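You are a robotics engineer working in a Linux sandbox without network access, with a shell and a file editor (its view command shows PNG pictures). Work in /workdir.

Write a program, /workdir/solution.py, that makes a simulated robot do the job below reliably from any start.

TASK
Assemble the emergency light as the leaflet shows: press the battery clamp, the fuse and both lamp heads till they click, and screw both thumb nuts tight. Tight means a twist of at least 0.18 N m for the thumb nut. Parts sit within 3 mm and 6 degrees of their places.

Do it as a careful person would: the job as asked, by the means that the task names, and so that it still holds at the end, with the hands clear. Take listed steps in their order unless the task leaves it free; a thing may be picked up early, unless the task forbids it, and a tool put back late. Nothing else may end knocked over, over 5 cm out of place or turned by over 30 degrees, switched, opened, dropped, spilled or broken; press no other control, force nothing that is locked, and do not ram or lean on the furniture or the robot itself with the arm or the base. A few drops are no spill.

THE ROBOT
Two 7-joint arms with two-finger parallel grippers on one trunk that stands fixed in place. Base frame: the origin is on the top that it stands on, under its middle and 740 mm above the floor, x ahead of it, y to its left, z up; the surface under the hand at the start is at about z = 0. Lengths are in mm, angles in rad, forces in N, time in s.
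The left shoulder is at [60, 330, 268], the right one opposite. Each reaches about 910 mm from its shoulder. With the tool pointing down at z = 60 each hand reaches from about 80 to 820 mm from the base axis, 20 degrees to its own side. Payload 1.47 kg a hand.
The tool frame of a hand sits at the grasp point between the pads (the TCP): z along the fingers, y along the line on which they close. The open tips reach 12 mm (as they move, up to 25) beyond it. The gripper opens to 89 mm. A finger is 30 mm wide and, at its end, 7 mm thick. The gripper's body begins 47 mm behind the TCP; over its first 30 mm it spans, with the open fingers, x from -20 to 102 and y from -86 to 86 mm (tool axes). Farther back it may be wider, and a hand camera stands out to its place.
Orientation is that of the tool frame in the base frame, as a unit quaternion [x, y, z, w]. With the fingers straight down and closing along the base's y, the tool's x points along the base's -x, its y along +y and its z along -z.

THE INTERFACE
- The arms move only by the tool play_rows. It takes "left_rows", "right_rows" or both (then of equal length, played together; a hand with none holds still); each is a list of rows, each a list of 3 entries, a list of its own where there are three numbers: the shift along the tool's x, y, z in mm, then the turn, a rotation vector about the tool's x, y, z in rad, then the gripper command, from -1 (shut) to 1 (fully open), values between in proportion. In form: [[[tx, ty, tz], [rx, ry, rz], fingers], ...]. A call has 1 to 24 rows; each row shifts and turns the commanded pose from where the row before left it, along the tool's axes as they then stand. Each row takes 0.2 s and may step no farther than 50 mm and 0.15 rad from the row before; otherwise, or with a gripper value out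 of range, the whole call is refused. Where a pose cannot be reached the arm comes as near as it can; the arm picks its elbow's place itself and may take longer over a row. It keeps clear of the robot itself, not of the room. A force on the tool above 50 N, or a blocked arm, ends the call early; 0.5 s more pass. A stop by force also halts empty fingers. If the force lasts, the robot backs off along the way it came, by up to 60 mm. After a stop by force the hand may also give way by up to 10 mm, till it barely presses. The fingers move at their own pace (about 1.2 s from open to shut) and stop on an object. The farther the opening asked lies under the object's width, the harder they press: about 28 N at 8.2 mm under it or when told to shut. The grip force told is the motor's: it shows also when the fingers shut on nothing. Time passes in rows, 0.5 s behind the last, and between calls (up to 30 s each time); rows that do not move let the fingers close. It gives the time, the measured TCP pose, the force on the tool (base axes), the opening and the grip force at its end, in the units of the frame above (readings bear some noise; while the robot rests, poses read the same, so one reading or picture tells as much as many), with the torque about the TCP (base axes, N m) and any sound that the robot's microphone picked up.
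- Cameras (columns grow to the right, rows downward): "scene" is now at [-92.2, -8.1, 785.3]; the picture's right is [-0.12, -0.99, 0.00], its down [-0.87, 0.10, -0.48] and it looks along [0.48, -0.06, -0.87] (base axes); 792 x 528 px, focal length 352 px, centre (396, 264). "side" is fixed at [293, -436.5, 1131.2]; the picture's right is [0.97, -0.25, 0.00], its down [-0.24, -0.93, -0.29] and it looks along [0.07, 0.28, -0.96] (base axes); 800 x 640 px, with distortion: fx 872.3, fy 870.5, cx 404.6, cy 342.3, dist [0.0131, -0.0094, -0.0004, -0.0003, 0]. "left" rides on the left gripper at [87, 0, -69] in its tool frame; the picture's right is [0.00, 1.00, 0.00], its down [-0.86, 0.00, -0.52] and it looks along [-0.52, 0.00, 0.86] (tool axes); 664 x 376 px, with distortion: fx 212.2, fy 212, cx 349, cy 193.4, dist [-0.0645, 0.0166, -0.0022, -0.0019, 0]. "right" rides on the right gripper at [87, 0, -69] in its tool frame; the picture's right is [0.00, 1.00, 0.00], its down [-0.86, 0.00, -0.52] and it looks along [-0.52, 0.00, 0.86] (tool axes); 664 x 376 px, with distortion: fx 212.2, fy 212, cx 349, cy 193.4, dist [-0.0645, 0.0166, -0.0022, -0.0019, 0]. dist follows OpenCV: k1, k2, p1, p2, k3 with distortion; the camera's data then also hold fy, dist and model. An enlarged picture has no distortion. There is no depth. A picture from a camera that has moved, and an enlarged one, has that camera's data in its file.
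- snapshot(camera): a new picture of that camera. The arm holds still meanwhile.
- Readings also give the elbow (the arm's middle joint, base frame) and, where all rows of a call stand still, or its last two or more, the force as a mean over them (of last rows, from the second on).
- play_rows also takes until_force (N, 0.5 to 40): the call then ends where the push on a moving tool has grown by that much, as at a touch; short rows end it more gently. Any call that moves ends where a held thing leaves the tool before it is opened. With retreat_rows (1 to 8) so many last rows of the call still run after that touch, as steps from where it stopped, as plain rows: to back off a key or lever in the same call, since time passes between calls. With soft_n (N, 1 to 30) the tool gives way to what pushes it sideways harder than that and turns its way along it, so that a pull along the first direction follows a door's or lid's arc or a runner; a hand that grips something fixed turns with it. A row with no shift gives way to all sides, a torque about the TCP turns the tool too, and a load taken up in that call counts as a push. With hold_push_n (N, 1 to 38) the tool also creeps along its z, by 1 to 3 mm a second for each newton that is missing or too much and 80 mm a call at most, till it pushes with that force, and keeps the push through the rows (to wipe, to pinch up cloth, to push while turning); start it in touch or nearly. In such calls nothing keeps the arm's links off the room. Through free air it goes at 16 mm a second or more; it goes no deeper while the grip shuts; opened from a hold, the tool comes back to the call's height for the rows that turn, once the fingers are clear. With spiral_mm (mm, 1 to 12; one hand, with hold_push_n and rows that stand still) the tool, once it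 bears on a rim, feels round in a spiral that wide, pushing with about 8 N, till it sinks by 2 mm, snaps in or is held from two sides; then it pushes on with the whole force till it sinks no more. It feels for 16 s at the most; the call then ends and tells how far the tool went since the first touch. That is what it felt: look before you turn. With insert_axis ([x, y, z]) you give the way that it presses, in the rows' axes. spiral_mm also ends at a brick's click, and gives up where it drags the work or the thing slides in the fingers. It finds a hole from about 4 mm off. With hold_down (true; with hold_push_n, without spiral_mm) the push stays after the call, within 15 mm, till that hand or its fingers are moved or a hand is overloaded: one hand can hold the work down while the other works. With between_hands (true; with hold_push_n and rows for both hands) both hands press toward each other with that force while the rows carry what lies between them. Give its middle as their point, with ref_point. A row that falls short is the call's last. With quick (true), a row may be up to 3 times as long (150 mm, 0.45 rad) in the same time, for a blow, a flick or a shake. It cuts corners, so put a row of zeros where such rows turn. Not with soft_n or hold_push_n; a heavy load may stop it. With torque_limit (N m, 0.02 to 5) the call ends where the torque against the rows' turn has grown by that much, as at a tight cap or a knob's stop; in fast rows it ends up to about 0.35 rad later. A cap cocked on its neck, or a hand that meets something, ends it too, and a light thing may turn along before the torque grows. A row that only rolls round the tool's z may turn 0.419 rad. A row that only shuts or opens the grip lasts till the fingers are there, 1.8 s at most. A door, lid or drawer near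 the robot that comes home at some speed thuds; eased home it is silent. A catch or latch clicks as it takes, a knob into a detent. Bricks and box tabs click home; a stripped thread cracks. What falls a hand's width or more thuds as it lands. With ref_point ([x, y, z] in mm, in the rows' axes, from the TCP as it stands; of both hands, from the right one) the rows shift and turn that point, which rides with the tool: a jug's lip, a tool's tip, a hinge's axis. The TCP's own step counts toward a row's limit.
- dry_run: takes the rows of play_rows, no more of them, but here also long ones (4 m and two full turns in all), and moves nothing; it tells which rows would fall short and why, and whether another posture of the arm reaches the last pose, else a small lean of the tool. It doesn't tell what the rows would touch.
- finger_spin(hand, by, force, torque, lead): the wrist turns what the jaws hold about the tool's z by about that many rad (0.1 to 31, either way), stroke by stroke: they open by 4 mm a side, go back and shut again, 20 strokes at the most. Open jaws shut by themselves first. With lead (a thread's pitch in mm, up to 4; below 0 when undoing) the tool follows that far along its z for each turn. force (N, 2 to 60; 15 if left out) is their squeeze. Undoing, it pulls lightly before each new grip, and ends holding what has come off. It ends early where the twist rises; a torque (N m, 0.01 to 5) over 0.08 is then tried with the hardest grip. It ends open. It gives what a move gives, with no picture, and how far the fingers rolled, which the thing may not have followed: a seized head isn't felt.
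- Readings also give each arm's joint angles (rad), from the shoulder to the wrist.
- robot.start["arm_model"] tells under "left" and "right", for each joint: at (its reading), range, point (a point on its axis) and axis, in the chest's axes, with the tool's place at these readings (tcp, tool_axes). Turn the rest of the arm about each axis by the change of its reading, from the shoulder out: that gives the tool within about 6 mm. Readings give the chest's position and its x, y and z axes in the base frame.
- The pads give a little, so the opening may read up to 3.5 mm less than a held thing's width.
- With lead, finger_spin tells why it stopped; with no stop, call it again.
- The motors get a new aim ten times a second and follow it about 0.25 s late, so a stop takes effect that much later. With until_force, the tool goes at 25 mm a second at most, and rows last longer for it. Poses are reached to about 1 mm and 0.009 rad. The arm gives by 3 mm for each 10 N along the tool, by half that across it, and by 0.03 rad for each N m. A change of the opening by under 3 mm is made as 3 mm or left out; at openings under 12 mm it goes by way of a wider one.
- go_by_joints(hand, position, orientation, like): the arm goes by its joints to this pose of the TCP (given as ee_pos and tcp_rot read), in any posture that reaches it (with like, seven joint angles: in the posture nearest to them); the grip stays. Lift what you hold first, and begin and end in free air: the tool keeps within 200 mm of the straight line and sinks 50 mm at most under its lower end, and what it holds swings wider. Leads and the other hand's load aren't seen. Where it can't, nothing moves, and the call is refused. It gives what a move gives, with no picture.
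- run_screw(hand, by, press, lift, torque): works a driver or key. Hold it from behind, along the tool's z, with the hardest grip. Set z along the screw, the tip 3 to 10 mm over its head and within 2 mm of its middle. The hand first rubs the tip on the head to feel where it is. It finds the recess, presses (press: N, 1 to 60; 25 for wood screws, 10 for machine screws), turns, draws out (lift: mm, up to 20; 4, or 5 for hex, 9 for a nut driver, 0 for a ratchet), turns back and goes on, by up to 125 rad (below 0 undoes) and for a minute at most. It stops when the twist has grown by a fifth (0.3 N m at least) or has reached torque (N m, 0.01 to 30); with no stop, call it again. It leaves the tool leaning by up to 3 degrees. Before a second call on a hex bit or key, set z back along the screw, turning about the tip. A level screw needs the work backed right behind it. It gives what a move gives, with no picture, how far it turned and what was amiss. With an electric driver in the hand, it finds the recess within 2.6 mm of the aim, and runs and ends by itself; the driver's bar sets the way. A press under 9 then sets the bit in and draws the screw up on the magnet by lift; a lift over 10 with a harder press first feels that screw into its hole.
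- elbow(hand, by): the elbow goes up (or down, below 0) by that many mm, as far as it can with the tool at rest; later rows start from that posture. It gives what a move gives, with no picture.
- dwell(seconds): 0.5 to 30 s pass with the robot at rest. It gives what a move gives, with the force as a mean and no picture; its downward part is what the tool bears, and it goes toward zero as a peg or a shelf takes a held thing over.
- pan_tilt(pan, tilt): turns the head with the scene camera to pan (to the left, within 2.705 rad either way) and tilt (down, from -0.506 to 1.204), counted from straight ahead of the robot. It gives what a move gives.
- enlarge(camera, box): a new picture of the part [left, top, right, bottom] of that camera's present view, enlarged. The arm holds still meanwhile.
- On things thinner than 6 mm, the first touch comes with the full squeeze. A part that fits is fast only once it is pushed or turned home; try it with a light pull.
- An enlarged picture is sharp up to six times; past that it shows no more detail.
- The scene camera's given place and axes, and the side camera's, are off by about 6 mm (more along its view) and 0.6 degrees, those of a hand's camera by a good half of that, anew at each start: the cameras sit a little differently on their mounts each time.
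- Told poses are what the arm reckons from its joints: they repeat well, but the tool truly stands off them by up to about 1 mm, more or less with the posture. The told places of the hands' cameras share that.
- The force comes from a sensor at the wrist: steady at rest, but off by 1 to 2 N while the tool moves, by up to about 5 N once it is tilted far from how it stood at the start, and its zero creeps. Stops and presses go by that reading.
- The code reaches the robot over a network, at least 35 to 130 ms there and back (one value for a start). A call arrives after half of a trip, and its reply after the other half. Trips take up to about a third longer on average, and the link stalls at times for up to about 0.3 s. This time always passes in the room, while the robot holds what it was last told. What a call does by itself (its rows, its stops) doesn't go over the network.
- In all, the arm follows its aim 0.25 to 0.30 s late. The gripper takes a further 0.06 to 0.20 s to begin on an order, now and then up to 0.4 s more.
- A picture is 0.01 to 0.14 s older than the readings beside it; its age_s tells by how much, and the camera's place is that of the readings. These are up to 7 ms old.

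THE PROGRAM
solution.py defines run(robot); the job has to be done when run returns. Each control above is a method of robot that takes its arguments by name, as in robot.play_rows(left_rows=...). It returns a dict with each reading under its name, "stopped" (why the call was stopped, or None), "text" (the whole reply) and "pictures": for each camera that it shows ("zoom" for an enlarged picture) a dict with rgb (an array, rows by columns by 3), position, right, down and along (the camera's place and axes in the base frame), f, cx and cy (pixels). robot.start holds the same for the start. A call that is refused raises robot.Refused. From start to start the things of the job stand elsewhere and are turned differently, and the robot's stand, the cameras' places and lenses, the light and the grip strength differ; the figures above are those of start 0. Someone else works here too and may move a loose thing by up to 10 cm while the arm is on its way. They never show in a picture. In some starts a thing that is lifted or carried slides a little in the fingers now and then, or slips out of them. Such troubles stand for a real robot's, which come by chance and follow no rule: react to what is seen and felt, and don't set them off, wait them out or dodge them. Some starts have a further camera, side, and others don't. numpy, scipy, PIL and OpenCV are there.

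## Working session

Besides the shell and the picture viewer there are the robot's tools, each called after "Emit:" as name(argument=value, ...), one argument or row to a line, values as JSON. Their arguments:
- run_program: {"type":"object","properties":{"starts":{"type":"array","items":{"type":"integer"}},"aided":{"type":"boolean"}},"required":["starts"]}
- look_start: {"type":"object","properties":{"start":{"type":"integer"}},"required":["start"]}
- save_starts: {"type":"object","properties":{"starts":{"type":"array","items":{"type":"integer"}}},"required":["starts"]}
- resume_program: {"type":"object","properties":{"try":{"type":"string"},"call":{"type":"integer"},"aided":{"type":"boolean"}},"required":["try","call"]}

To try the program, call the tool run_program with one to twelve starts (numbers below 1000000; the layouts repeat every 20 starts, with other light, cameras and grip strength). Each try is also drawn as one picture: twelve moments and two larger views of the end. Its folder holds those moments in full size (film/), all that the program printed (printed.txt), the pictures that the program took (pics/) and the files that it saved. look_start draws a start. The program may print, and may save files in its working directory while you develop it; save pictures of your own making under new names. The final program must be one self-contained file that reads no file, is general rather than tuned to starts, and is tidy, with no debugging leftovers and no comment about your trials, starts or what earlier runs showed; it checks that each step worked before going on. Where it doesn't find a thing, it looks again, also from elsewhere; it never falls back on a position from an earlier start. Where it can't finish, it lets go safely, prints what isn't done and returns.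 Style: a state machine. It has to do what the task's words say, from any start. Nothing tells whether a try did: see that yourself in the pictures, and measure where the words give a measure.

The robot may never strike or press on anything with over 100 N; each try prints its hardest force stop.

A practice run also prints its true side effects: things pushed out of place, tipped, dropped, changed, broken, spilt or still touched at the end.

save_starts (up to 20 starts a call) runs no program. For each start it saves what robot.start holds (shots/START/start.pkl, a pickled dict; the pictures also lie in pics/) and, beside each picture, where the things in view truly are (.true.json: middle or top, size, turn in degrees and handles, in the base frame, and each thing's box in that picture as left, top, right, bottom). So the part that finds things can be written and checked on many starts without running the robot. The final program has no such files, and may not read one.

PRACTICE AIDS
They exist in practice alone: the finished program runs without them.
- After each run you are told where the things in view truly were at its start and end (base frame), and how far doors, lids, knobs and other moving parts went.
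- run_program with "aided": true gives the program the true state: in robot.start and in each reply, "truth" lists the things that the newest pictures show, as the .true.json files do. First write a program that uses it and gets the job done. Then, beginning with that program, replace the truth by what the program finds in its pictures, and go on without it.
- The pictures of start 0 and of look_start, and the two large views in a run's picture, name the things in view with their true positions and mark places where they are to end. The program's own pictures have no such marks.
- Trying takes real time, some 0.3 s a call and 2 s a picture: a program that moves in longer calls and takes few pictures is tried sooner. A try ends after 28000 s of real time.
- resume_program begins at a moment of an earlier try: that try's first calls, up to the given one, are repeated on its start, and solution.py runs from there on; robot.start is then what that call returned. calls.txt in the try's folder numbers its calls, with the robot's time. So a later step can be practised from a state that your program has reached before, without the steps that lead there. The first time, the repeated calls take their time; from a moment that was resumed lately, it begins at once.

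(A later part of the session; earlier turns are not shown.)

Emit:
run_program(
  starts=[6],
)

```text
start 6: the program crashed; ended at 708 s after 251 calls; force stops 1, the hardest at 50 N; side effects: el head is still touched; picture: runs/005_start6/film.png
truly, at the start (base frame, mm): emergency light housing middle [505.0, 79.0, 37.0], turned -94.0 degrees; backup battery middle [385.0, -255.0, 26.0], turned -90.0 degrees; charger board middle [385.0, -165.0, 18.0], turned -90.0 degrees; test plunger middle [463.0, -325.0, 29.0], turned -90.0 degrees; light cover middle [385.0, 342.0, 18.0], turned 9.0 degrees; battery clamp middle [385.0, -332.0, 20.0], turned -90.0 degrees; blade fuse middle [310.0, -300.0, 14.0], turned -90.0 degrees; thumb nut middle [310.0, -155.0, 11.0], turned -90.0 degrees; lamp head middle [463.0, -160.0, 33.0], turned -90.0 degrees; thumb nut middle [310.0, -225.0, 11.0], turned -90.0 degrees; lamp head middle [463.0, -245.0, 33.0], turned -90.0 degrees; light parts tray middle [390.0, -240.0, 10.0], turned -90.0 degrees; emergency light leaflet middle [622.0, -320.0, 133.0], turned -90.0 degrees
truly, at the end (base frame, mm): emergency light housing middle [505.0, 79.0, 37.0], turned -94.0 degrees; backup battery middle [508.0, 119.0, 28.0], turned -94.0 degrees; charger board middle [502.0, 38.0, 26.0], turned -94.0 degrees; test plunger middle [505.0, 79.0, 42.0], turned -106.0 degrees; light cover middle [505.0, 79.0, 42.0], turned -95.0 degrees; battery clamp middle [509.0, 123.0, 38.0], turned -92.0 degrees; blade fuse middle [486.0, 39.0, 28.0], turned -94.0 degrees; thumb nut middle [499.0, -3.0, 66.0], turned 7.0 degrees; lamp head middle [463.0, -160.0, 163.0], turned -90.0 degrees; thumb nut middle [511.0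, 161.0, 66.0], turned 55.0 degrees; lamp head middle [495.0, -49.0, 54.0], turned -95.0 degrees; light parts tray middle [390.0, -240.0, 10.0], turned -90.0 degrees; emergency light leaflet middle [622.0, -320.0, 133.0], turned -90.0 degrees
 -47.6, 90.3] F[-0.2, 0.2, 0.4] M[-0.03, -0.03, 0.0] gap 61.2/0.1 el[186, -254, 527] stops so far: 1, the hardest at 50 N
   #239 t690 r rows p[495.9, -46.2, 160.2] F[-0.3, 0.1, 0.1] M[-0.01, -0.05, -0.02] gap 61.2/0.0 el[161, -268, 541] stops so far: 1, the hardest at 50 N
placed [128.27, 0.13, 24.5] r[0.0009, 0.0002, 0.0005] 0.93 housing [505.05, 79.05, -0.03] r[0.0001, 0.0009, -1.6502] 0.98
   #241 t692 r rows p[495.6, -45.8, 199.9] F[-0.1, 0.3, 0.1] M[-0.04, -0.02, -0.01] gap 61.2/0.0 el[151, -274, 546] stops so far: 1, the hardest at 50 N
===== lamp head
q [ 0.4   0.17 -0.    2.36  0.    0.61 -1.17]
   #242 t694 r go_by_joints p[462.9, -159.8, 177.1] F[-0.3, 0.3, 0.3] M[-0.04, -0.04, -0.01] gap 61.2/0.0 el[96, -315, 563] stops so far: 1, the hardest at 50 N
   #243 t696 r rows p[462.9, -159.8, 176.1] F[-0.1, -0.2, 0.3] M[0.04, -0.02, 0.0] gap 70.4/0.0 el[96, -315, 563] stops so far: 1, the hardest at 50 N
part [463.11, -159.86, 3.96] r[0.0019, 0.0013, -1.5708] 0.96 247 1.0
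   #245 t698 r rows p[463.1, -160.3, 90.7] F[-0.5, 0.0, 0.5] M[0.0, -0.07, 0.01] gap 70.0/0.0 el[138, -297, 553] stops so far: 1, the hardest at 50 N
   #246 t701 r rows{'until_force': 6} p[462.5, -160.1, 66.3] F[-0.1, -0.1, 0.2] M[0.02, -0.01, 0.01] gap 70.0/0.1 el[152, -291, 548] stops so far: 1, the hardest at 50 N
   #247 t703 r rows p[462.5, -160.1, 66.5] F[-0.2, 0.0, 0.4] M[0.0, -0.01, 0.01] gap 52.0/26.4 el[152, -291, 548] stops so far: 1, the hardest at 50 N
gripped off nominal [-0.32, -0.36, 0.37] r[-0.0035, -0.0056, 0.0025] share 0.97 228
   #249 t706 r rows p[463.1, -160.4, 86.7] F[-0.3, 0.1, -0.3] M[0.0, -0.04, -0.01] gap 52.0/26.7 el[140, -296, 553] stops so far: 1, the hardest at 50 N
   #250 t708 r rows p[463.4, -160.0, 196.5] F[-0.2, 0.3, -0.4] M[-0.04, -0.02, -0.01] gap 52.0/27.0 el[89, -317, 564] stops so far: 1, the hardest at 50 N
lifted off nominal [-0.33, -0.35, 0.38] r[-0.0034, -0.0055, 0.0025] share 0.95 228
Traceback (most recent call last):
  File "solution.py", line 895, in run
    h.travel(raised(S@inv(held),way+90))
    ~~~~~~~~^^^^^^^^^^^^^^^^^^^^^^^^^^^^
  File "solution.py", line 772, in travel
    raise Trouble("the %s hand cannot reach %s" % (self.side, T[:3, 3].round()))
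<run_path>.Trouble: the right hand cannot reach [516. 207. 193.]
```

```bash
cd /workdir; sed -e 's/ stops so far.*//; s/ el\[[^]]*\]//; s/ M\[[^]]*\]//' runs/005_start6/printed.txt | grep -v "^   #[0-9]* t[0-9]* . rows p.*gap [0-9.]*/0\.[0-9] *$" | cut -c1-330 | head -175
```

```text
   #1 t5 r go_by_joints p[339.3, -299.8, 309.9] F[0.1, 0.4, 0.1] gap 88.7/0.0 
   #2 t11 l go_by_joints p[503.9, 83.9, 149.7] F[0.0, 0.2, 0.1] gap 88.7/0.0 
cal 0 [506.9, 79.9, -3.98] r[-0.0023, 0.0031, -1.6525] 0.99
cal 1 [505.44, 75.37, -3.77] r[0.001, 0.003, -1.6523] 0.96
cal 2 [501.58, 76.58, -3.27] r[-0.0018, -0.0007, -1.6515] 0.99
cal 3 [501.17, 76.93, -3.87] r[-0.0025, -0.0001, -1.6523] 0.99
cal 4 [501.09, 76.69, -3.44] r[-0.0012, -0.0016, -1.6516] 0.98
calibrated left [-3.16, 2.97, -2.31] r[-0.0016, 0.002, -0.0006] [504.11, 78.28, -0.01] r[-0.0001, 0.0005, -1.6504] 0.9880143827407112
   #12 t28 l go_by_joints p[329.3, 360.7, 300.0] F[0.5, -0.1, -0.1] gap 88.7/0.1 
   #13 t34 r go_by_joints p[504.7, 78.4, 149.3] F[0.1, 0.3, 0.1] gap 88.7/0.1 
cal 0 [506.36, 76.53, 5.78] r[-0.0015, -0.0025, -1.6478] 0.98
cal 1 [506.97, 81.31, 5.76] r[0.0051, 0.0027, -1.6491] 0.96
cal 2 [502.56, 82.15, 5.56] r[0.0002, 0.0067, -1.6489] 0.99
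cal 3 [502.48, 81.92, 5.27] r[-0.0057, 0.0031, -1.6504] 0.91
cal 4 [501.97, 82.07, 5.69] r[-0.0014, 0.006, -1.6478] 0.99
calibrated right [1.42, -1.5, 5.98] r[-0.0031, 0.0028, 0.004] [504.39, 79.41, 0.01] r[-0.0002, 0.0004, -1.6506] 0.9919865035849852
   #23 t50 r go_by_joints p[359.8, -290.5, 310.2] F[0.1, 0.2, -0.1] gap 88.7/0.0 
battery [(0.6, [385.0, -255.0]), (0.34, [542.0, -289.0]), (0.29, [535.0, -307.0]), (0.28, [372.0, -172.0])]
battery clamp [(0.83, [385.0, -332.0]), (0.23, [268.0, -315.0]), (0.22, [268.0, -215.0]), (0.21, [268.0, -271.0])]
charger board [(0.68, [385.0, -165.0]), (0.22, [362.0, -165.0]), (0.18, [410.0, -164.0]), (0.09, [387.0, -203.0])]
fuse [(0.73, [310.0, -300.0]), (0.51, [278.0, -194.0]), (0.5, [278.0, -206.0]), (0.49, [278.0, -158.0])]
test plunger [(0.67, [462.0, -324.0]), (0.4, [452.0, -313.0]), (0.29, [556.0, -296.0]), (0.22, [542.0, -440.0])]
thumb nut [(0.71, [310.0, -154.0]), (0.68, [310.0, -225.0]), (0.41, [387.0, -238.0]), (0.35, [387.0, -281.0])]
lamp head [(0.83, [463.0, -245.0]), (0.7, [463.0, -160.0]), (0.14, [382.0, -169.0]), (0.14, [262.0, -257.0])]
===== battery
q [ 0.23 -0.08 -0.    2.74 -0.    0.49 -1.34]
   #25 t55 r go_by_joints p[385.1, -254.8, 160.2] F[0.0, 0.2, -0.2] gap 88.7/0.1 
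part [384.92, -254.96, 3.71] r[0.0012, 0.0029, -1.5716] 1.0 209 1.0
   #29 t62 r rows{'until_force': 6} p[384.7, -254.6, 50.6] F[-0.2, 0.1, 0.3] gap 42.2/0.1 
   #30 t63 r rows p[384.8, -254.5, 50.6] F[-0.1, 0.0, 0.4] gap 24.1/28.4 
gripped off nominal [-0.77, -0.4, -0.01] r[-0.0043, 0.0028, -0.0014] share 0.89 155
   #32 t66 r rows p[384.9, -254.6, 70.6] F[-0.1, 0.3, -1.4] gap 24.1/28.0 
   #33 t68 r rows p[385.2, -254.9, 180.4] F[0.1, 0.0, -1.4] gap 24.1/27.7 
lifted off nominal [-0.85, -0.37, 0.0] r[-0.002, 0.0023, -0.0001] share 0.88 155
   #35 t71 r go_by_joints p[507.8, 120.5, 158.3] F[-0.2, 0.2, -1.5] gap 24.1/28.2 
carried off nominal [-0.79, -0.41, -0.12] r[-0.0032, -0.0011, 0.0002] share 0.95 155
housing [504.37, 79.34, -0.1] r[-0.0001, 0.0005, -1.6501] 0.97 291
   #38 t73 r rows p[508.0, 120.1, 80.4] F[-0.1, 0.2, -1.2] gap 24.1/28.1 
   #39 t75 r rows p[508.2, 120.1, 71.8] F[-0.2, 0.0, -1.2] gap 24.1/27.9 
miss [-0.21, 0.05, 19.09] r[-0.0026, 0.0015, -0.003]
   #40 t78 r rows{'until_force': 5} p[508.0, 119.8, 63.0] F[0.0, 0.2, -1.2] gap 24.1/28.4 stopped in row 12 (right hand): the force on the tool changed by as much as was asked; the commanded pose now lies on the row's line, as far along as the tool got
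contact [0.1, -0.12, 10.29] r[-0.0026, 0.0015, -0.003]
seated off nominal [-1.58, -0.41, 0.6] r[-0.0012, -0.006, 0.0012] share 0.86 156
placed [-41.86, -0.42, 8.15] r[-0.0068, 0.0239, -0.0024] 0.89 housing [504.47, 79.49, 0.02] r[-0.0001, 0.0005, -1.6505] 0.97
===== battery clamp
q [-0.01 -0.07 -0.    2.77 -0.    0.44 -1.58]
   #47 t88 r go_by_joints p[385.1, -331.8, 151.0] F[0.2, 0.2, 0.3] gap 33.3/0.0 
part [384.93, -331.84, 4.04] r[-0.0002, 0.0004, -1.5711] 0.91 170 1.0
   #51 t94 r rows{'until_force': 6} p[384.8, -332.2, 40.7] F[0.0, 0.0, 0.1] gap 51.3/0.0 
   #52 t96 r rows p[384.9, -332.2, 40.9] F[0.0, 0.3, 0.5] gap 32.6/28.5 
gripped off nominal [0.59, -0.23, -0.1] r[0.0016, -0.0048, 0.0066] share 0.96 133
   #54 t98 r rows p[385.0, -332.2, 60.8] F[-0.1, 0.5, 0.0] gap 32.6/27.9 
   #55 t100 r rows p[384.9, -332.3, 171.2] F[0.2, 0.3, 0.0] gap 32.6/27.8 
lifted off nominal [0.87, -0.15, -0.28] r[0.0027, -0.0093, 0.0085] share 0.92 133
   #57 t104 r go_by_joints p[507.9, 117.7, 175.9] F[0.2, 0.0, 0.3] gap 32.6/27.9 
carried off nominal [0.97, -0.11, -0.85] r[0.0039, -0.0051, 0.0114] share 0.88 133
housing [504.39, 79.53, 0.02] r[0.0001, 0.0007, -1.6501] 0.98 290
   #60 t107 r rows p[507.9, 118.6, 97.6] F[0.1, 0.1, 0.0] gap 32.6/27.8 
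   #61 t109 r rows p[507.8, 118.4, 89.0] F[0.0, 0.0, 0.0] gap 32.6/27.5 
miss [-0.12, 0.14, 31.33] r[-0.0015, 0.0035, -0.0014]
   #62 t111 r rows{'until_force': 5} p[508.1, 118.8, 86.7] F[0.0, 0.2, 0.7] gap 32.6/27.7 stopped in row 7 (right hand): the force on the tool changed by as much as was asked; the commanded pose now lies on the row's line, as far along as the tool got
contact [-0.54, 0.41, 29.03] r[-0.0015, 0.0035, -0.0014]
   #63 t113 r rows{'hold_push_n': 15} p[509.5, 120.2, 86.8] F[-2.2, -2.9, 14.8] gap 32.6/28.4 
pushed 15 [-2.21, 1.74, 29.14] r[-0.0002, 0.0078, -0.0014]
   #64 t116 r rows{'hold_push_n': 25} p[510.8, 121.5, 86.1] F[-4.0, -3.6, 23.5] gap 32.6/27.9 
pushed 25 [-3.56, 2.98, 28.44] r[0.0012, 0.0064, 0.0]
   #65 t118 r rows{'hold_push_n': 36} p[512.4, 123.3, 74.3] F[-5.8, -6.6, 32.8] gap 32.6/27.7 
pushed 36 [-5.84, 4.47, 16.65] r[0.0022, 0.0164, 0.0014]
seated off nominal [1.87, -0.12, -2.88] r[0.0148, 0.0293, 0.0079] share 0.34 136
placed [-43.09, 0.55, 21.35] r[-0.0011, -0.0288, 0.0335] 0.95 housing [504.28, 79.53, 0.01] r[0.0002, 0.0007, -1.6502] 0.98
===== charger board
q [ 0.46  0.06 -0.    2.59 -0.    0.48 -1.12]
   #72 t129 r go_by_joints p[396.8, -165.2, 153.0] F[0.1, 0.1, 0.1] gap 42.2/0.0 
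part [384.94, -164.88, 3.74] r[-0.0022, 0.0027, -1.5713] 0.95 400 1.0
   #76 t134 r rows{'until_force': 6} p[396.7, -164.8, 43.3] F[-0.1, 0.0, 0.0] gap 36.0/0.0 
   #77 t136 r rows p[396.8, -164.7, 43.4] F[-0.1, 0.3, 0.5] gap 20.7/28.1 
gripped off nominal [-0.01, -0.31, 0.33] r[-0.0021, -0.0039, -0.0053] share 0.91 248
   #79 t139 r rows p[397.3, -164.7, 62.9] F[0.0, 0.3, -0.7] gap 20.7/28.1 
   #80 t141 r rows p[397.4, -164.3, 173.2] F[0.0, 0.1, -0.5] gap 20.7/27.9 
lifted off nominal [-0.13, -0.34, 0.44] r[-0.0015, -0.0044, -0.0038] share 0.93 248
   #82 t143 r go_by_joints p[513.6, 38.1, 149.7] F[-0.1, 0.2, -0.7] gap 20.7/27.5 
carried off nominal [-0.49, -0.29, 0.78] r[0.0019, 0.0013, -0.0027] share 0.86 248
housing [504.49, 79.24, -0.01] r[0.0003, 0.0007, -1.6502] 0.98 281
   #85 t146 r rows p[513.4, 37.4, 71.5] F[-0.3, 0.1, -0.5] gap 20.7/27.8 
   #86 t148 r rows p[513.4, 37.6, 63.3] F[0.0, 0.2, -0.8] gap 20.7/28.0 
miss [0.37, -0.01, 11.52] r[0.0025, -0.0028, -0.0013]
   #87 t152 r rows{'until_force': 5} p[513.4, 37.9, 51.3] F[-0.2, 0.1, 0.7] gap 20.7/28.2 stopped in row 14 (right hand): the force on the tool changed by as much as was asked; the commanded pose now lies on the row's line, as far along as the tool got
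contact [-0.04, -0.15, -0.44] r[-0.0005, -0.0, -0.0013]
seated off nominal [-0.05, -0.5, 0.4] r[-0.0044, -0.0077, -0.0052] share 0.93 230
placed [40.72, 0.4, 11.92] r[0.0003, -0.0012, -0.0024] 0.88 housing [504.58, 79.6, 0.3] r[0.0002, 0.0008, -1.6504] 0.99
===== fuse
q [ 0.12 -0.31 -0.    3.01 -0.    0.43 -1.48]
   #94 t162 r go_by_joints p[309.9, -300.4, 147.9] F[0.2, 0.0, 0.3] gap 27.2/0.1 
part [310.05, -299.88, 4.07] r[-0.0003, 0.0, -1.5706] 1.0 93 1.0
   #98 t168 r rows{'until_force': 6} p[310.3, -299.8, 38.4] F[-0.2, 0.3, 0.2] gap 19.0/0.1 
   #99 t169 r rows p[310.3, -299.9, 38.4] F[0.1, 0.3, 0.2] gap 5.1/26.1 
gripped off nominal [-0.12, -0.24, -0.35] r[0.0018, 0.0331, 0.0023] share 1.0 12
   #101 t172 r rows p[310.5, -299.9, 58.6] F[-0.3, 0.2, 0.3] gap 5.1/26.9 
   #102 t174 r rows p[310.1, -300.1, 168.5] F[-0.1, 0.1, -0.1] gap 5.1/26.6 
lifted off nominal [-0.24, -0.24, -0.13] r[0.0017, 0.0236, 0.0024] share 1.0 12
   #104 t177 r go_by_joints p[485.4, 39.5, 148.1] F[0.0, 0.0, -0.2] gap 5.1/26.7 
carried off nominal [0.25, -0.24, -0.38] r[0.0016, 0.0054, 0.0024] share 0.81 12
housing [504.33, 79.48, 0.21] r[0.0002, 0.0009, -1.6504] 0.98 250
   #107 t180 r rows p[485.7, 39.7, 69.9] F[-0.1, -0.1, 0.3] gap 5.1/26.1 
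   #108 t182 r rows p[485.8, 39.6, 61.1] F[-0.1, 0.1, 0.3] gap 5.1/26.0 
miss [0.01, 0.54, 10.18] r[0.0029, -0.0015, 0.0036]
   #109 t184 r rows{'until_force': 5} p[485.6, 39.8, 58.0] F[-0.2, -0.1, 1.1] gap 5.1/27.0 stopped in row 7 (right hand): the force on the tool changed by as much as was asked; the commanded pose now lies on the row's line, as far along as the tool got
contact [-0.12, 0.28, 7.08] r[0.0015, -0.0029, 0.0036]
   #110 t186 r rows{'hold_push_n': 15} p[485.9, 40.0, 56.8] F[-6.6, -5.8, 15.6] gap 5.1/26.4 
pushed 15 [-0.35, 0.56, 5.88] r[0.0015, -0.0029, 0.0036]
   #111 t189 r rows{'hold_push_n': 25} p[486.0, 40.1, 51.6] F[-10.8, -9.2, 24.4] gap 5.1/26.5 heard: snap
pushed 25 [-0.46, 0.66, 0.68] r[0.0015, -0.0029, 0.0036]
   #112 t191 r rows{'hold_push_n': 36} p[486.1, 40.2, 51.5] F[-14.4, -11.8, 36.1] gap 5.1/26.7 
pushed 36 [-0.8, 0.79, 0.58] r[0.0027, 0.0042, 0.0036]
seated off nominal [0.1, -0.24, -1.01] r[0.0019, 0.046, 0.0022] share 1.0 12
placed [40.17, -15.5, 19.15] r[0.0013, 0.0007, 0.0] 0.93 housing [504.66, 79.46, 0.19] r[0.0002, 0.0009, -1.6496] 0.64
===== test plunger
q [ 0.01  0.08 -0.    2.49  0.    0.57 -1.56]
   #119 t200 r go_by_joints p[462.8, -323.1, 173.5] F[-0.1, 0.0, 0.1] gap 13.9/0.1
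part [462.85, -324.41, 5.1] r[-0.0005, 0.0014, -1.5708] 0.95 88 1.0
   #123 t207 r rows{'until_force': 6} p[462.7, -324.1, 63.1] F[-0.1, 0.1, 0.0] gap 29.9/0.1
   #124 t208 r rows p[462.7, -324.1, 63.1] F[0.0, 0.0, -0.1] gap 11.9/28.2
gripped off nominal [-0.22, -0.4, 0.06] r[-0.0059, 0.0234, 0.0031] share 1.0 39
   #126 t211 r rows p[462.8, -324.3, 83.1] F[-0.3, 0.0, 0.0] gap 11.9/27.6
   #127 t213 r rows p[462.7, -324.2, 193.4] F[0.1, -0.2, 0.0] gap 11.9/27.8
lifted off nominal [-0.9, -0.42, 0.79] r[-0.0054, 0.0052, 0.0031] share 0.99 39
   #129 t215 r go_by_joints p[505.1, 81.4, 178.1] F[-0.1, -0.2, -0.2] gap 11.9/28.2
carried off nominal [-0.67, -0.46, 0.75] r[-0.0055, -0.0082, 0.0031] share 0.92 37
housing [504.71, 79.3, 0.14] r[0.0002, 0.001, -1.6498] 0.99 275
   #132 t217 r rows p[505.4, 80.1, 100.7] F[-0.2, 0.0, -0.1] gap 11.9/27.8
   #133 t219 r rows p[505.2, 79.8, 91.5] F[0.1, -0.1, 0.0] gap 11.9/27.7
miss [0.44, 0.13, 12.7] r[0.0026, -0.0055, 0.0024]
   #134 t222 r rows{'until_force': 5} p[504.9, 79.9, 84.8] F[-0.1, -0.1, 0.2] gap 11.9/28.0
contact [0.37, -0.18, 6.0] r[0.0026, -0.0055, 0.0024]
seated off nominal [-0.52, -0.41, 0.54] r[-0.0052, 0.006, 0.0031] share 1.0 39
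placed [-0.77, -0.19, 20.11] r[-0.0012, -0.0024, -0.0] 0.99 housing [504.57, 79.6, 0.04] r[0.0002, 0.001, -1.6498] 1.0
===== cover
   #141 t232 r go_by_joints p[329.9, -300.8, 249.7] F[0.0, -0.1, 0.3] gap 20.7/0.1
q [-0.04 -0.05  0.    2.76 -0.    0.43  0.11]
   #142 t233 l go_by_joints p[386.0, 343.7, 146.8] F[0.1, 0.4, 0.4] gap 88.7/0.0
part [384.91, 340.6, -0.32] r[0.0002, 0.0012, 0.1549] 0.98 455 1.0
   #146 t239 l rows{'until_force': 6} p[385.1, 340.8, 36.1] F[0.2, 0.2, -0.2] gap 74.1/0.1
   #147 t241 l rows p[385.2, 340.9, 36.3] F[-0.2, 0.2, 0.5] gap 56.1/26.9
gripped off nominal [-0.48, -0.14, 0.05] r[-0.0019, -0.0071, -0.0063] share 0.98 178
   #149 t244 l rows p[385.0, 340.4, 56.4] F[0.0, 0.1, -1.6] gap 56.1/27.3
   #150 t246 l rows p[384.7, 340.4, 166.6] F[0.0, 0.3, -1.6] gap 56.1/27.3
lifted off nominal [-0.52, -0.14, 0.07] r[-0.0009, -0.006, -0.0048] share 0.94 178
   #152 t248 l go_by_joints p[504.4, 78.6, 168.7] F[0.2, 0.4, -1.6] gap 56.1/27.4
carried off nominal [-0.47, -0.27, -0.01] r[-0.0023, -0.008, -0.0039] share 0.97 178
housing [504.57, 79.6, 0.04] r[0.0002, 0.001, -1.6498] 0.0 0
   #155 t251 l rows p[504.3, 79.4, 90.1] F[0.1, 0.2, -1.3] gap 56.1/27.8
   #156 t252 l rows p[504.3, 79.3, 81.7] F[0.3, 0.4, -1.3] gap 56.1/27.7
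miss [-0.2, 0.09, 21.06] r[0.0023, 0.0011, -0.0006]
   #157 t258 l rows{'until_force': 5} p[504.6, 79.2, 60.3] F[-0.2, 0.2, 0.4] gap 56.1/27.8
contact [-0.23, 0.29, -0.34] r[-0.0007, 0.0039, -0.0006]
seated off nominal [-0.48, -0.3, -0.0] r[-0.0034, -0.008, -0.0034] share 0.91 178
placed [1.09, -0.38, 23.69] r[0.0002, 0.0001, -0.0051] 0.98 housing [504.37, 79.79, -0.01] r[0.0002, 0.001, -1.6472] 0.73
   #164 t267 l go_by_joints p[329.6, 360.3, 300.4] F[0.2, 0.0, 0.2] gap 65.6/0.0
===== thumb nut
q [ 0.61 -0.09 -0.    2.84 -0.    0.4  -0.96]
   #165 t269 r go_by_joints p[310.0, -153.8, 141.6] F[0.0, 0.1, 0.4] gap 20.7/0.0
part [309.81, -155.04, 4.01] r[-0.0003, -0.0006, -1.5708] 0.89 150 1.0
   #169 t275 r rows{'until_force': 6} p[309.8, -155.1, 32.2] F[-0.2, 0.2, 0.3] gap 42.8/0.1
   #170 t276 r rows p[309.8, -155.1, 32.3] F[-0.2, 0.1, 0.5] gap 25.8/27.8
gripped off nominal [0.35, -0.36, -0.03] r[-0.0038, 0.0177, -0.0028] share 0.88 124
   #172 t279 r rows p[309.8, -155.1, 52.5] F[-0.2, 0.1, 0.0] gap 25.8/28.3
   #173 t281 r rows p[309.9, -155.3, 162.6] F[-0.1, 0.0, -0.1] gap 25.8/27.9
lifted off nominal [0.34, -0.33, -0.0] r[-0.0036, 0.0173, -0.0028] share 0.85 125
   #175 t284 r go_by_joints p[498.7, -1.9, 192.3] F[-0.2, 0.0, 0.2] gap 25.8/28.2
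carried off nominal [0.73, -0.41, -0.43] r[-0.0043, 0.0224, -0.0029] share 0.86 122
housing [504.69, 79.49, -0.0] r[0.0001, 0.0009, -1.6486] 0.65 39
   #178 t286 r rows p[498.3, -3.1, 113.3] F[-0.1, -0.2, 0.0] gap 25.8/27.6
   #179 t288 r rows p[498.5, -3.1, 104.9] F[-0.1, 0.0, 0.0] gap 25.8/27.2
miss [-0.03, -0.12, 18.48] r[0.0023, 0.0025, -0.0027]
   #180 t291 r rows{'until_force': 3} p[497.7, -2.6, 96.5] F[0.4, 1.8, -0.8] gap 25.8/27.8
```

```bash
cd /workdir && ls && wc -l src/* dev/* && cat src/p00_head.py src/p10_geom.py src/p15_parts.py
```

```text
dev
pics
runs
shots
solution.py
src
start0
tmp
   10 src/p00_head.py
  171 src/p10_geom.py
  149 src/p15_parts.py
  139 src/p20_view.py
  184 src/p25_fit.py
  149 src/p30_hand.py
   56 dev/adjust.py
   93 dev/base.py
   36 dev/cam.py
   90 dev/exp1.py
   70 dev/geo_house.py
   53 dev/geo_parts.py
   35 dev/hooks.py
   22 dev/lib.py
    9 dev/t_spot.py
   33 dev/tri1.py
 1299 total
import itertools
import math
from types import SimpleNamespace

import cv2
import numpy as np
from scipy.optimize import least_squares
from scipy.spatial.transform import Rotation


# ---------------------------------------------------------------- geometry

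def pose(p=(0, 0, 0), R=None):
    T = np.eye(4)
    T[:3, 3] = p
    if R is not None:
        T[:3, :3] = R
    return T


def rot(v):
    return cv2.Rodrigues(np.asarray(v, float))[0]


def rotvec(R):
    return Rotation.from_matrix(R[:3, :3]).as_rotvec()


def flat(x, y, z, yaw=0.0):
    """Pose of something upright."""
    return pose((x, y, z), rot((0, 0, yaw)))


def twist(v):
    """Pose from a shift (first three numbers) and a rotation vector."""
    return pose(v[:3], rot(v[3:6]))


def inv(T):
    return pose(-T[:3, :3].T @ T[:3, 3], T[:3, :3].T)


def apply(T, P):
    return np.asarray(P, float) @ T[:3, :3].T + T[:3, 3]


def yaw_of(T):
    return math.atan2(T[1, 0], T[0, 0])


def tilt_of(T):
    return math.acos(min(1.0, max(-1.0, T[2, 2])))


def wrap(a, period=2 * math.pi):
    return (a + period / 2) % period - period / 2


def unit(v):
    return v / np.maximum(np.linalg.norm(v, axis=-1, keepdims=True), 1e-9)


class Shape:
    """Edge samples of a rigid thing, and the solids that can hide edges."""

    def __init__(self, spacing=2.0):
        self.spacing = spacing
        self.rows, self.boxes, self.drums = [], [], []
        self._table = None

    def _add(self, points, tangents, radius=0.0, side=0.0, n1=(0, 0, 0), n2=(0, 0, 0), weight=1.0):
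        row = np.zeros((len(points), 15))
        row[:, :3], row[:, 3:6] = points, tangents
        row[:, 6], row[:, 7], row[:, 8:11], row[:, 11:14], row[:, 14] = radius, side, n1, n2, weight
        self.rows.append(row)
        self._table = None

    def _steps(self, length, least=3):
        n = max(least, int(round(length / self.spacing)))
        return (np.arange(n) + 0.5) / n

    def line(self, a, b, **kw):
        a, b = np.array(a, float), np.array(b, float)
        t = self._steps(np.linalg.norm(b - a))[:, None]
        self._add(a + (b - a) * t, unit(b - a), **kw)

    def rect(self, x, y, z, sx, sy, **kw):
        c = [(x - sx / 2, y - sy / 2, z), (x + sx / 2, y - sy / 2, z),
             (x + sx / 2, y + sy / 2, z), (x - sx / 2, y + sy / 2, z)]
        for i in range(4):
            self.line(c[i], c[(i + 1) % 4], **kw)

    def ring(self, x, y, z, r, **kw):
        a = 2 * math.pi * self._steps(2 * math.pi * r, 12)
        zero = np.zeros_like(a)
        self._add(np.stack([x + r * np.cos(a), y + r * np.sin(a), z + zero], 1),
                  np.stack([-np.sin(a), np.cos(a), zero], 1), **kw)

    def solid(self, x, y, z0, z1, sx, sy):
        self.boxes.append(((x - sx / 2, y - sy / 2, z0), (x + sx / 2, y + sy / 2, z1)))

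    def box(self, x, y, z0, z1, sx, sy, fillet=0.0, foot=True, weight=1.0):
        self.solid(x, y, z0, z1, sx, sy)
        middle = np.array([x, y, (z0 + z1) / 2])
        half = np.array([sx, sy, z1 - z0]) / 2 - fillet
        axes = np.eye(3)
        for k in range(3):
            i, j = (k + 1) % 3, (k + 2) % 3
            for si, sj in itertools.product((-1, 1), repeat=2):
                n1, n2 = si * axes[i], sj * axes[j]
                if foot or n1[2] + n2[2] >= 0:
                    c = middle + n1 * half[i] + n2 * half[j]
                    self.line(c - axes[k] * half[k], c + axes[k] * half[k],
                              radius=fillet, n1=n1, n2=n2, weight=weight)

    def drum(self, x, y, z0, z1, r0, r1=None, outline=True, weight=1.0):
        """A cylinder or cone along z, with its two outline edges."""
        r1 = r0 if r1 is None else r1
        self.drums.append((x, y, z0, z1, min(r0, r1)))
        if outline:
            t = self._steps(z1 - z0)
            centres = np.stack([x + 0 * t, y + 0 * t, z0 + (z1 - z0) * t], 1)
            for side in (-1, 1):
                self._add(centres, (0, 0, 1), radius=r0 + (r1 - r0) * t, side=side,
                          n1=((r1 - r0) / (z1 - z0), 0, 0), weight=weight)

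    def edges(self, eye):
        """Points, tangents and weights of the edges as seen from eye (in the thing's frame)."""
        if self._table is None:
            self._table = np.concatenate(self.rows)
        e = self._table
        P, T, r, side, weight = e[:, :3].copy(), e[:, 3:6].copy(), e[:, 6], e[:, 7], e[:, 14].copy()
        to_eye = eye - P
        along = np.sum(to_eye * T, 1)
        across = to_eye - along[:, None] * T
        dist = np.maximum(np.linalg.norm(across, axis=1), 1e-6)
        toward = across / dist[:, None]
        sideways = np.cross(T, toward)
        k = np.flatnonzero(side != 0)
        if len(k):
            slope = e[k, 8]
            c = (r[k] + slope * along[k]) / dist[k]
            weight[k[np.abs(c) > 0.95]] = 0
            c = np.clip(c, -0.95, 0.95)
            m = toward[k] * c[:, None] + sideways[k] * (side[k] * np.sqrt(1 - c * c))[:, None]
            P[k] += m * r[k, None]
            T[k] = unit(T[k] + m * slope[:, None])
        k = np.flatnonzero((side == 0) & np.any(e[:, 11:14] != 0, axis=1))
        if len(k):
            n1, n2 = e[k, 8:11], e[k, 11:14]
            f1, f2 = np.sum(n1 * toward[k], 1), np.sum(n2 * toward[k], 1)
            out = unit(n1 + n2)
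            m = sideways[k] * np.sign(np.sum(sideways[k] * out, 1))[:, None]
            crease = (f1 > 0) & (f2 > 0)
            m[crease] = out[crease]
            P[k] += m * r[k, None]
            weight[k[crease]] *= np.where(np.minimum(f1, f2)[crease] > 0.15, 0.4, 0.0)
            weight[k[(f1 <= 0) & (f2 <= 0)]] = 0
        return P, T, weight

    def hides(self, P, eye, grow):
        """Which points lie behind a solid, the solids being grown by so many mm."""
        d = eye - P
        d = np.where(np.abs(d) < 1e-9, 1e-9, d)
        hidden = np.zeros(len(P), bool)
        for lo, hi in self.boxes:
            a, b = (np.array(lo) - grow - P) / d, (np.array(hi) + grow - P) / d
            enter, leave = np.minimum(a, b).max(1), np.maximum(a, b).min(1)
            hidden |= np.maximum(enter, 0) < np.minimum(leave, 1)
        for x, y, z0, z1, r in self.drums:
            o = P[:, :2] - (x, y)
            A, B = np.sum(d[:, :2] ** 2, 1), np.sum(o * d[:, :2], 1)
            disc = B * B - A * (np.sum(o * o, 1) - (r + grow) ** 2)
            root = np.sqrt(np.maximum(disc, 0))
            a, b = (z0 - grow - P[:, 2]) / d[:, 2], (z1 + grow - P[:, 2]) / d[:, 2]
            enter = np.maximum((-B - root) / A, np.minimum(a, b))
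            leave = np.minimum((-B + root) / A, np.maximum(a, b))
            hidden |= (disc > 0) & (np.maximum(enter, 0) < np.minimum(leave, 1))
        return hidden


# ---------------------------------------------------------------- the kit
# Each thing's frame has its origin in the middle of its foot, x along the housing, z up.

WALL_TOP, STUD_X, STUD_TOP, SOCKET_X, SOCKET_TOP = 30.0, 82.0, 74.0, 128.0, 40.0
TRAY_FLOOR = 4.0


def housing_shape():
    s = Shape(3.0)
    s.rect(0, 0, WALL_TOP, 310, 90.15)
    s.rect(0, 0, WALL_TOP, 304, 84.2)
    s.solid(0, 0, 0, 5, 310, 90)
    for k in (-1, 1):
        s.solid(0, k * 43.5, 0, WALL_TOP, 310, 3)
        s.solid(k * 153.5, 0, 0, WALL_TOP, 3, 90)
        s.drum(k * SOCKET_X, 0, 6, SOCKET_TOP - 1, 9.85)
        s.ring(k * SOCKET_X, 0, 6, 9.85, weight=0.5)
        s.ring(k * SOCKET_X, 0, SOCKET_TOP, 7.35, weight=0.5)
        s.drum(k * STUD_X, 0, 6, 60, 2.9, outline=False)
        s.drum(k * STUD_X, 0, 60, STUD_TOP - 1, 2.9, weight=0.5)
        s.ring(k * STUD_X, 0, STUD_TOP, 2.0, weight=0.5)
        s.solid(-40, k * 15.4, 0, 22, 65.8, 3)
        s.solid(-40 + k * 31.4, 0, 0, 22, 3, 33.8)
        s.ring(41 + k * 21, -19, 12, 4.8)
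    s.rect(-40, 0, 22, 65.8, 33.8)
    s.rect(-40, 0, 22, 60.1, 28.1)
    s.rect(-40, 0, 6.1, 65.8, 33.8, weight=0.5)
    s.drum(0, 0, 6, 30, 7.93)
    s.ring(0, 0, 30, 7.93)
    s.ring(0, 0, 30, 5.5)
    s.rect(41, 19, 11.9, 47.8, 6)
    return s


def battery_shape():
    s = Shape(1.5)
    s.box(0, 0, 0, 43.8, 55.75, 23.65, 0.9)
    for k in (-1, 1):
        s.rect(k * 20, 0, 44.7, 8.2, 6.2)
    return s


def clamp_shape():
    s = Shape(1.5)
    s.box(0, 0, 28.4, 31.4, 16, 33, 0.6, foot=False)
    for k in (-1, 1):
        s.box(0, k * 14.55, 0, 28.4, 16, 3.9, 0.6)
    return s


def board_shape():
    s = Shape(1.5)
    s.box(0, 0, 0, 2, 55.9, 49.85, foot=False)
    s.box(0, 12, 2, 27.9, 25.8, 17.9, 0.5, foot=False)
    s.box(0, 12, 6.7, 23.2, 13.4, 21, 1.0, weight=0.3)
    s.box(0, -16, 2, 12.1, 22.6, 10)
    s.rect(0, -16, 12.1, 18.6, 6.1)
    for k in (-1, 1):
        s.ring(k * 21, -19, 2, 2.5)
    return s


def fuse_shape():
    s = Shape(0.8)
    s.box(0, 0, 7, 20.5, 18.9, 5.1, 0.35)
    return s


def plunger_shape():
    s = Shape(1.0)
    s.drum(0, 0, 14, 45, 5.95)
    s.drum(0, 0, 45, 48, 5.95, 4.2)
    s.ring(0, 0, 48, 4.2, weight=0.6)
    return s


def cover_shape():
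    s = Shape(3.0)
    s.box(0, 0, 0, 9, 317.2, 97.3, foot=False)
    s.box(0, 0, 9, 35, 190, 55.9)
    s.ring(0, 0, 35, 7.05)
    for k in (-1, 1):
        s.ring(k * STUD_X, 0, 35, 3.5)
        s.ring(k * SOCKET_X, 0, 9, 11.05)
    return s


def nut_shape():
    s = Shape(1.0)
    s.ring(0, 0, 14.1, 3.15)
    s.ring(0, 0, 14.1, 11.75, weight=0.5)
    s.drum(0, 0, 1, 13, 12.7, weight=0.5)
    s.ring(0, 0, 0.5, 12.3, weight=0.2)
    return s


def lamp_shape():
    s = Shape(1.5)
    s.ring(0, 0, 56.1, 26.05)
    s.ring(0, 0, 57.05, 22.45)
    s.ring(0, 0, 58.3, 6.77)
    s.drum(0, 0, 44, 56.1, 26.05)
    return s


def tip_reach(gap):
    """How far the finger tips stand beyond the TCP at an opening (they swing on 55 mm links)."""
    return math.sqrt(55.0 ** 2 - (gap / 2 - 9.0) ** 2) - 30.0


def gripper_shape(gap):
    s, tip = Shape(), tip_reach(gap)
    for k in (-1, 1):
        s.solid(0, k * (gap / 2 + 4), tip - 10, tip, 22, 8)
        s.solid(0, k * (gap / 2 + 6.5), tip - 45, tip - 8, 31, 13)
        s.solid(0, k * (gap / 2 + 30), -70, tip - 36, 40, 60)
    s.solid(0, 0, -120, -47, 80, 150)
    return s


HOUSING = SimpleNamespace(name="housing", shape=housing_shape(), top=WALL_TOP, size=310, turns=1,
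                          floors=(0.0,), colour="grey", patch=[(x, y, 6) for x in (-105, -50, 40, 100) for y in (-8, 8)])


def kind(name, shape, top, size, turns, colour, patch, width, depth, floors=(TRAY_FLOOR, 0.0), grip_y=0.0):
    """turns: how often it looks alike in a full turn (0: round); width, depth: the grip, from its top."""
    return SimpleNamespace(name=name, shape=shape, top=top, size=size, turns=turns, colour=colour, patch=patch,
                           width=width, depth=depth, floors=floors, grip_y=grip_y)


def patch_of(z, xs, ys):
    return [(x, y, z) for x in xs for y in ys]


BATTERY = kind("battery", battery_shape(), 44, 56, 2, "black", patch_of(44, (-10, 0, 10), (-7, 0, 7)), 24, 22)
CLAMP = kind("battery clamp", clamp_shape(), 31.4, 33, 2, "orange", patch_of(31, (-4, 4), (-11, 0, 11)), 33, 19)
BOARD = kind("charger board", board_shape(), 28, 56, 1, "green", patch_of(2, (-25, -16, 16, 25), (-10, -5)), 18, 14,
             grip_y=12.0)
FUSE = kind("fuse", fuse_shape(), 20.5, 19, 2, "blue", patch_of(20.5, (-6, -2, 2, 6), (0,)), 5, 11,
            floors=(TRAY_FLOOR,))
PLUNGER = kind("test plunger", plunger_shape(), 48, 12, 0, "red", patch_of(47, (-2, 2), (-2, 2)), 12, 15,
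               floors=(TRAY_FLOOR + 1,))
COVER = kind("cover", cover_shape(), 35, 317, 2, "white", patch_of(35, (-60, -30, 30, 60), (-8, 8)), 56, 20,
             floors=(0.0,))
NUT = kind("thumb nut", nut_shape(), 14, 26, 0, "black", patch_of(14, (-6, 6), (-6, 6)), 25, 11)
LAMP = kind("lamp head", lamp_shape(), 57, 52, 0, "yellow", patch_of(58, (-3, 3), (-3, 3)), 52, 17,
            floors=(TRAY_FLOOR,))
```

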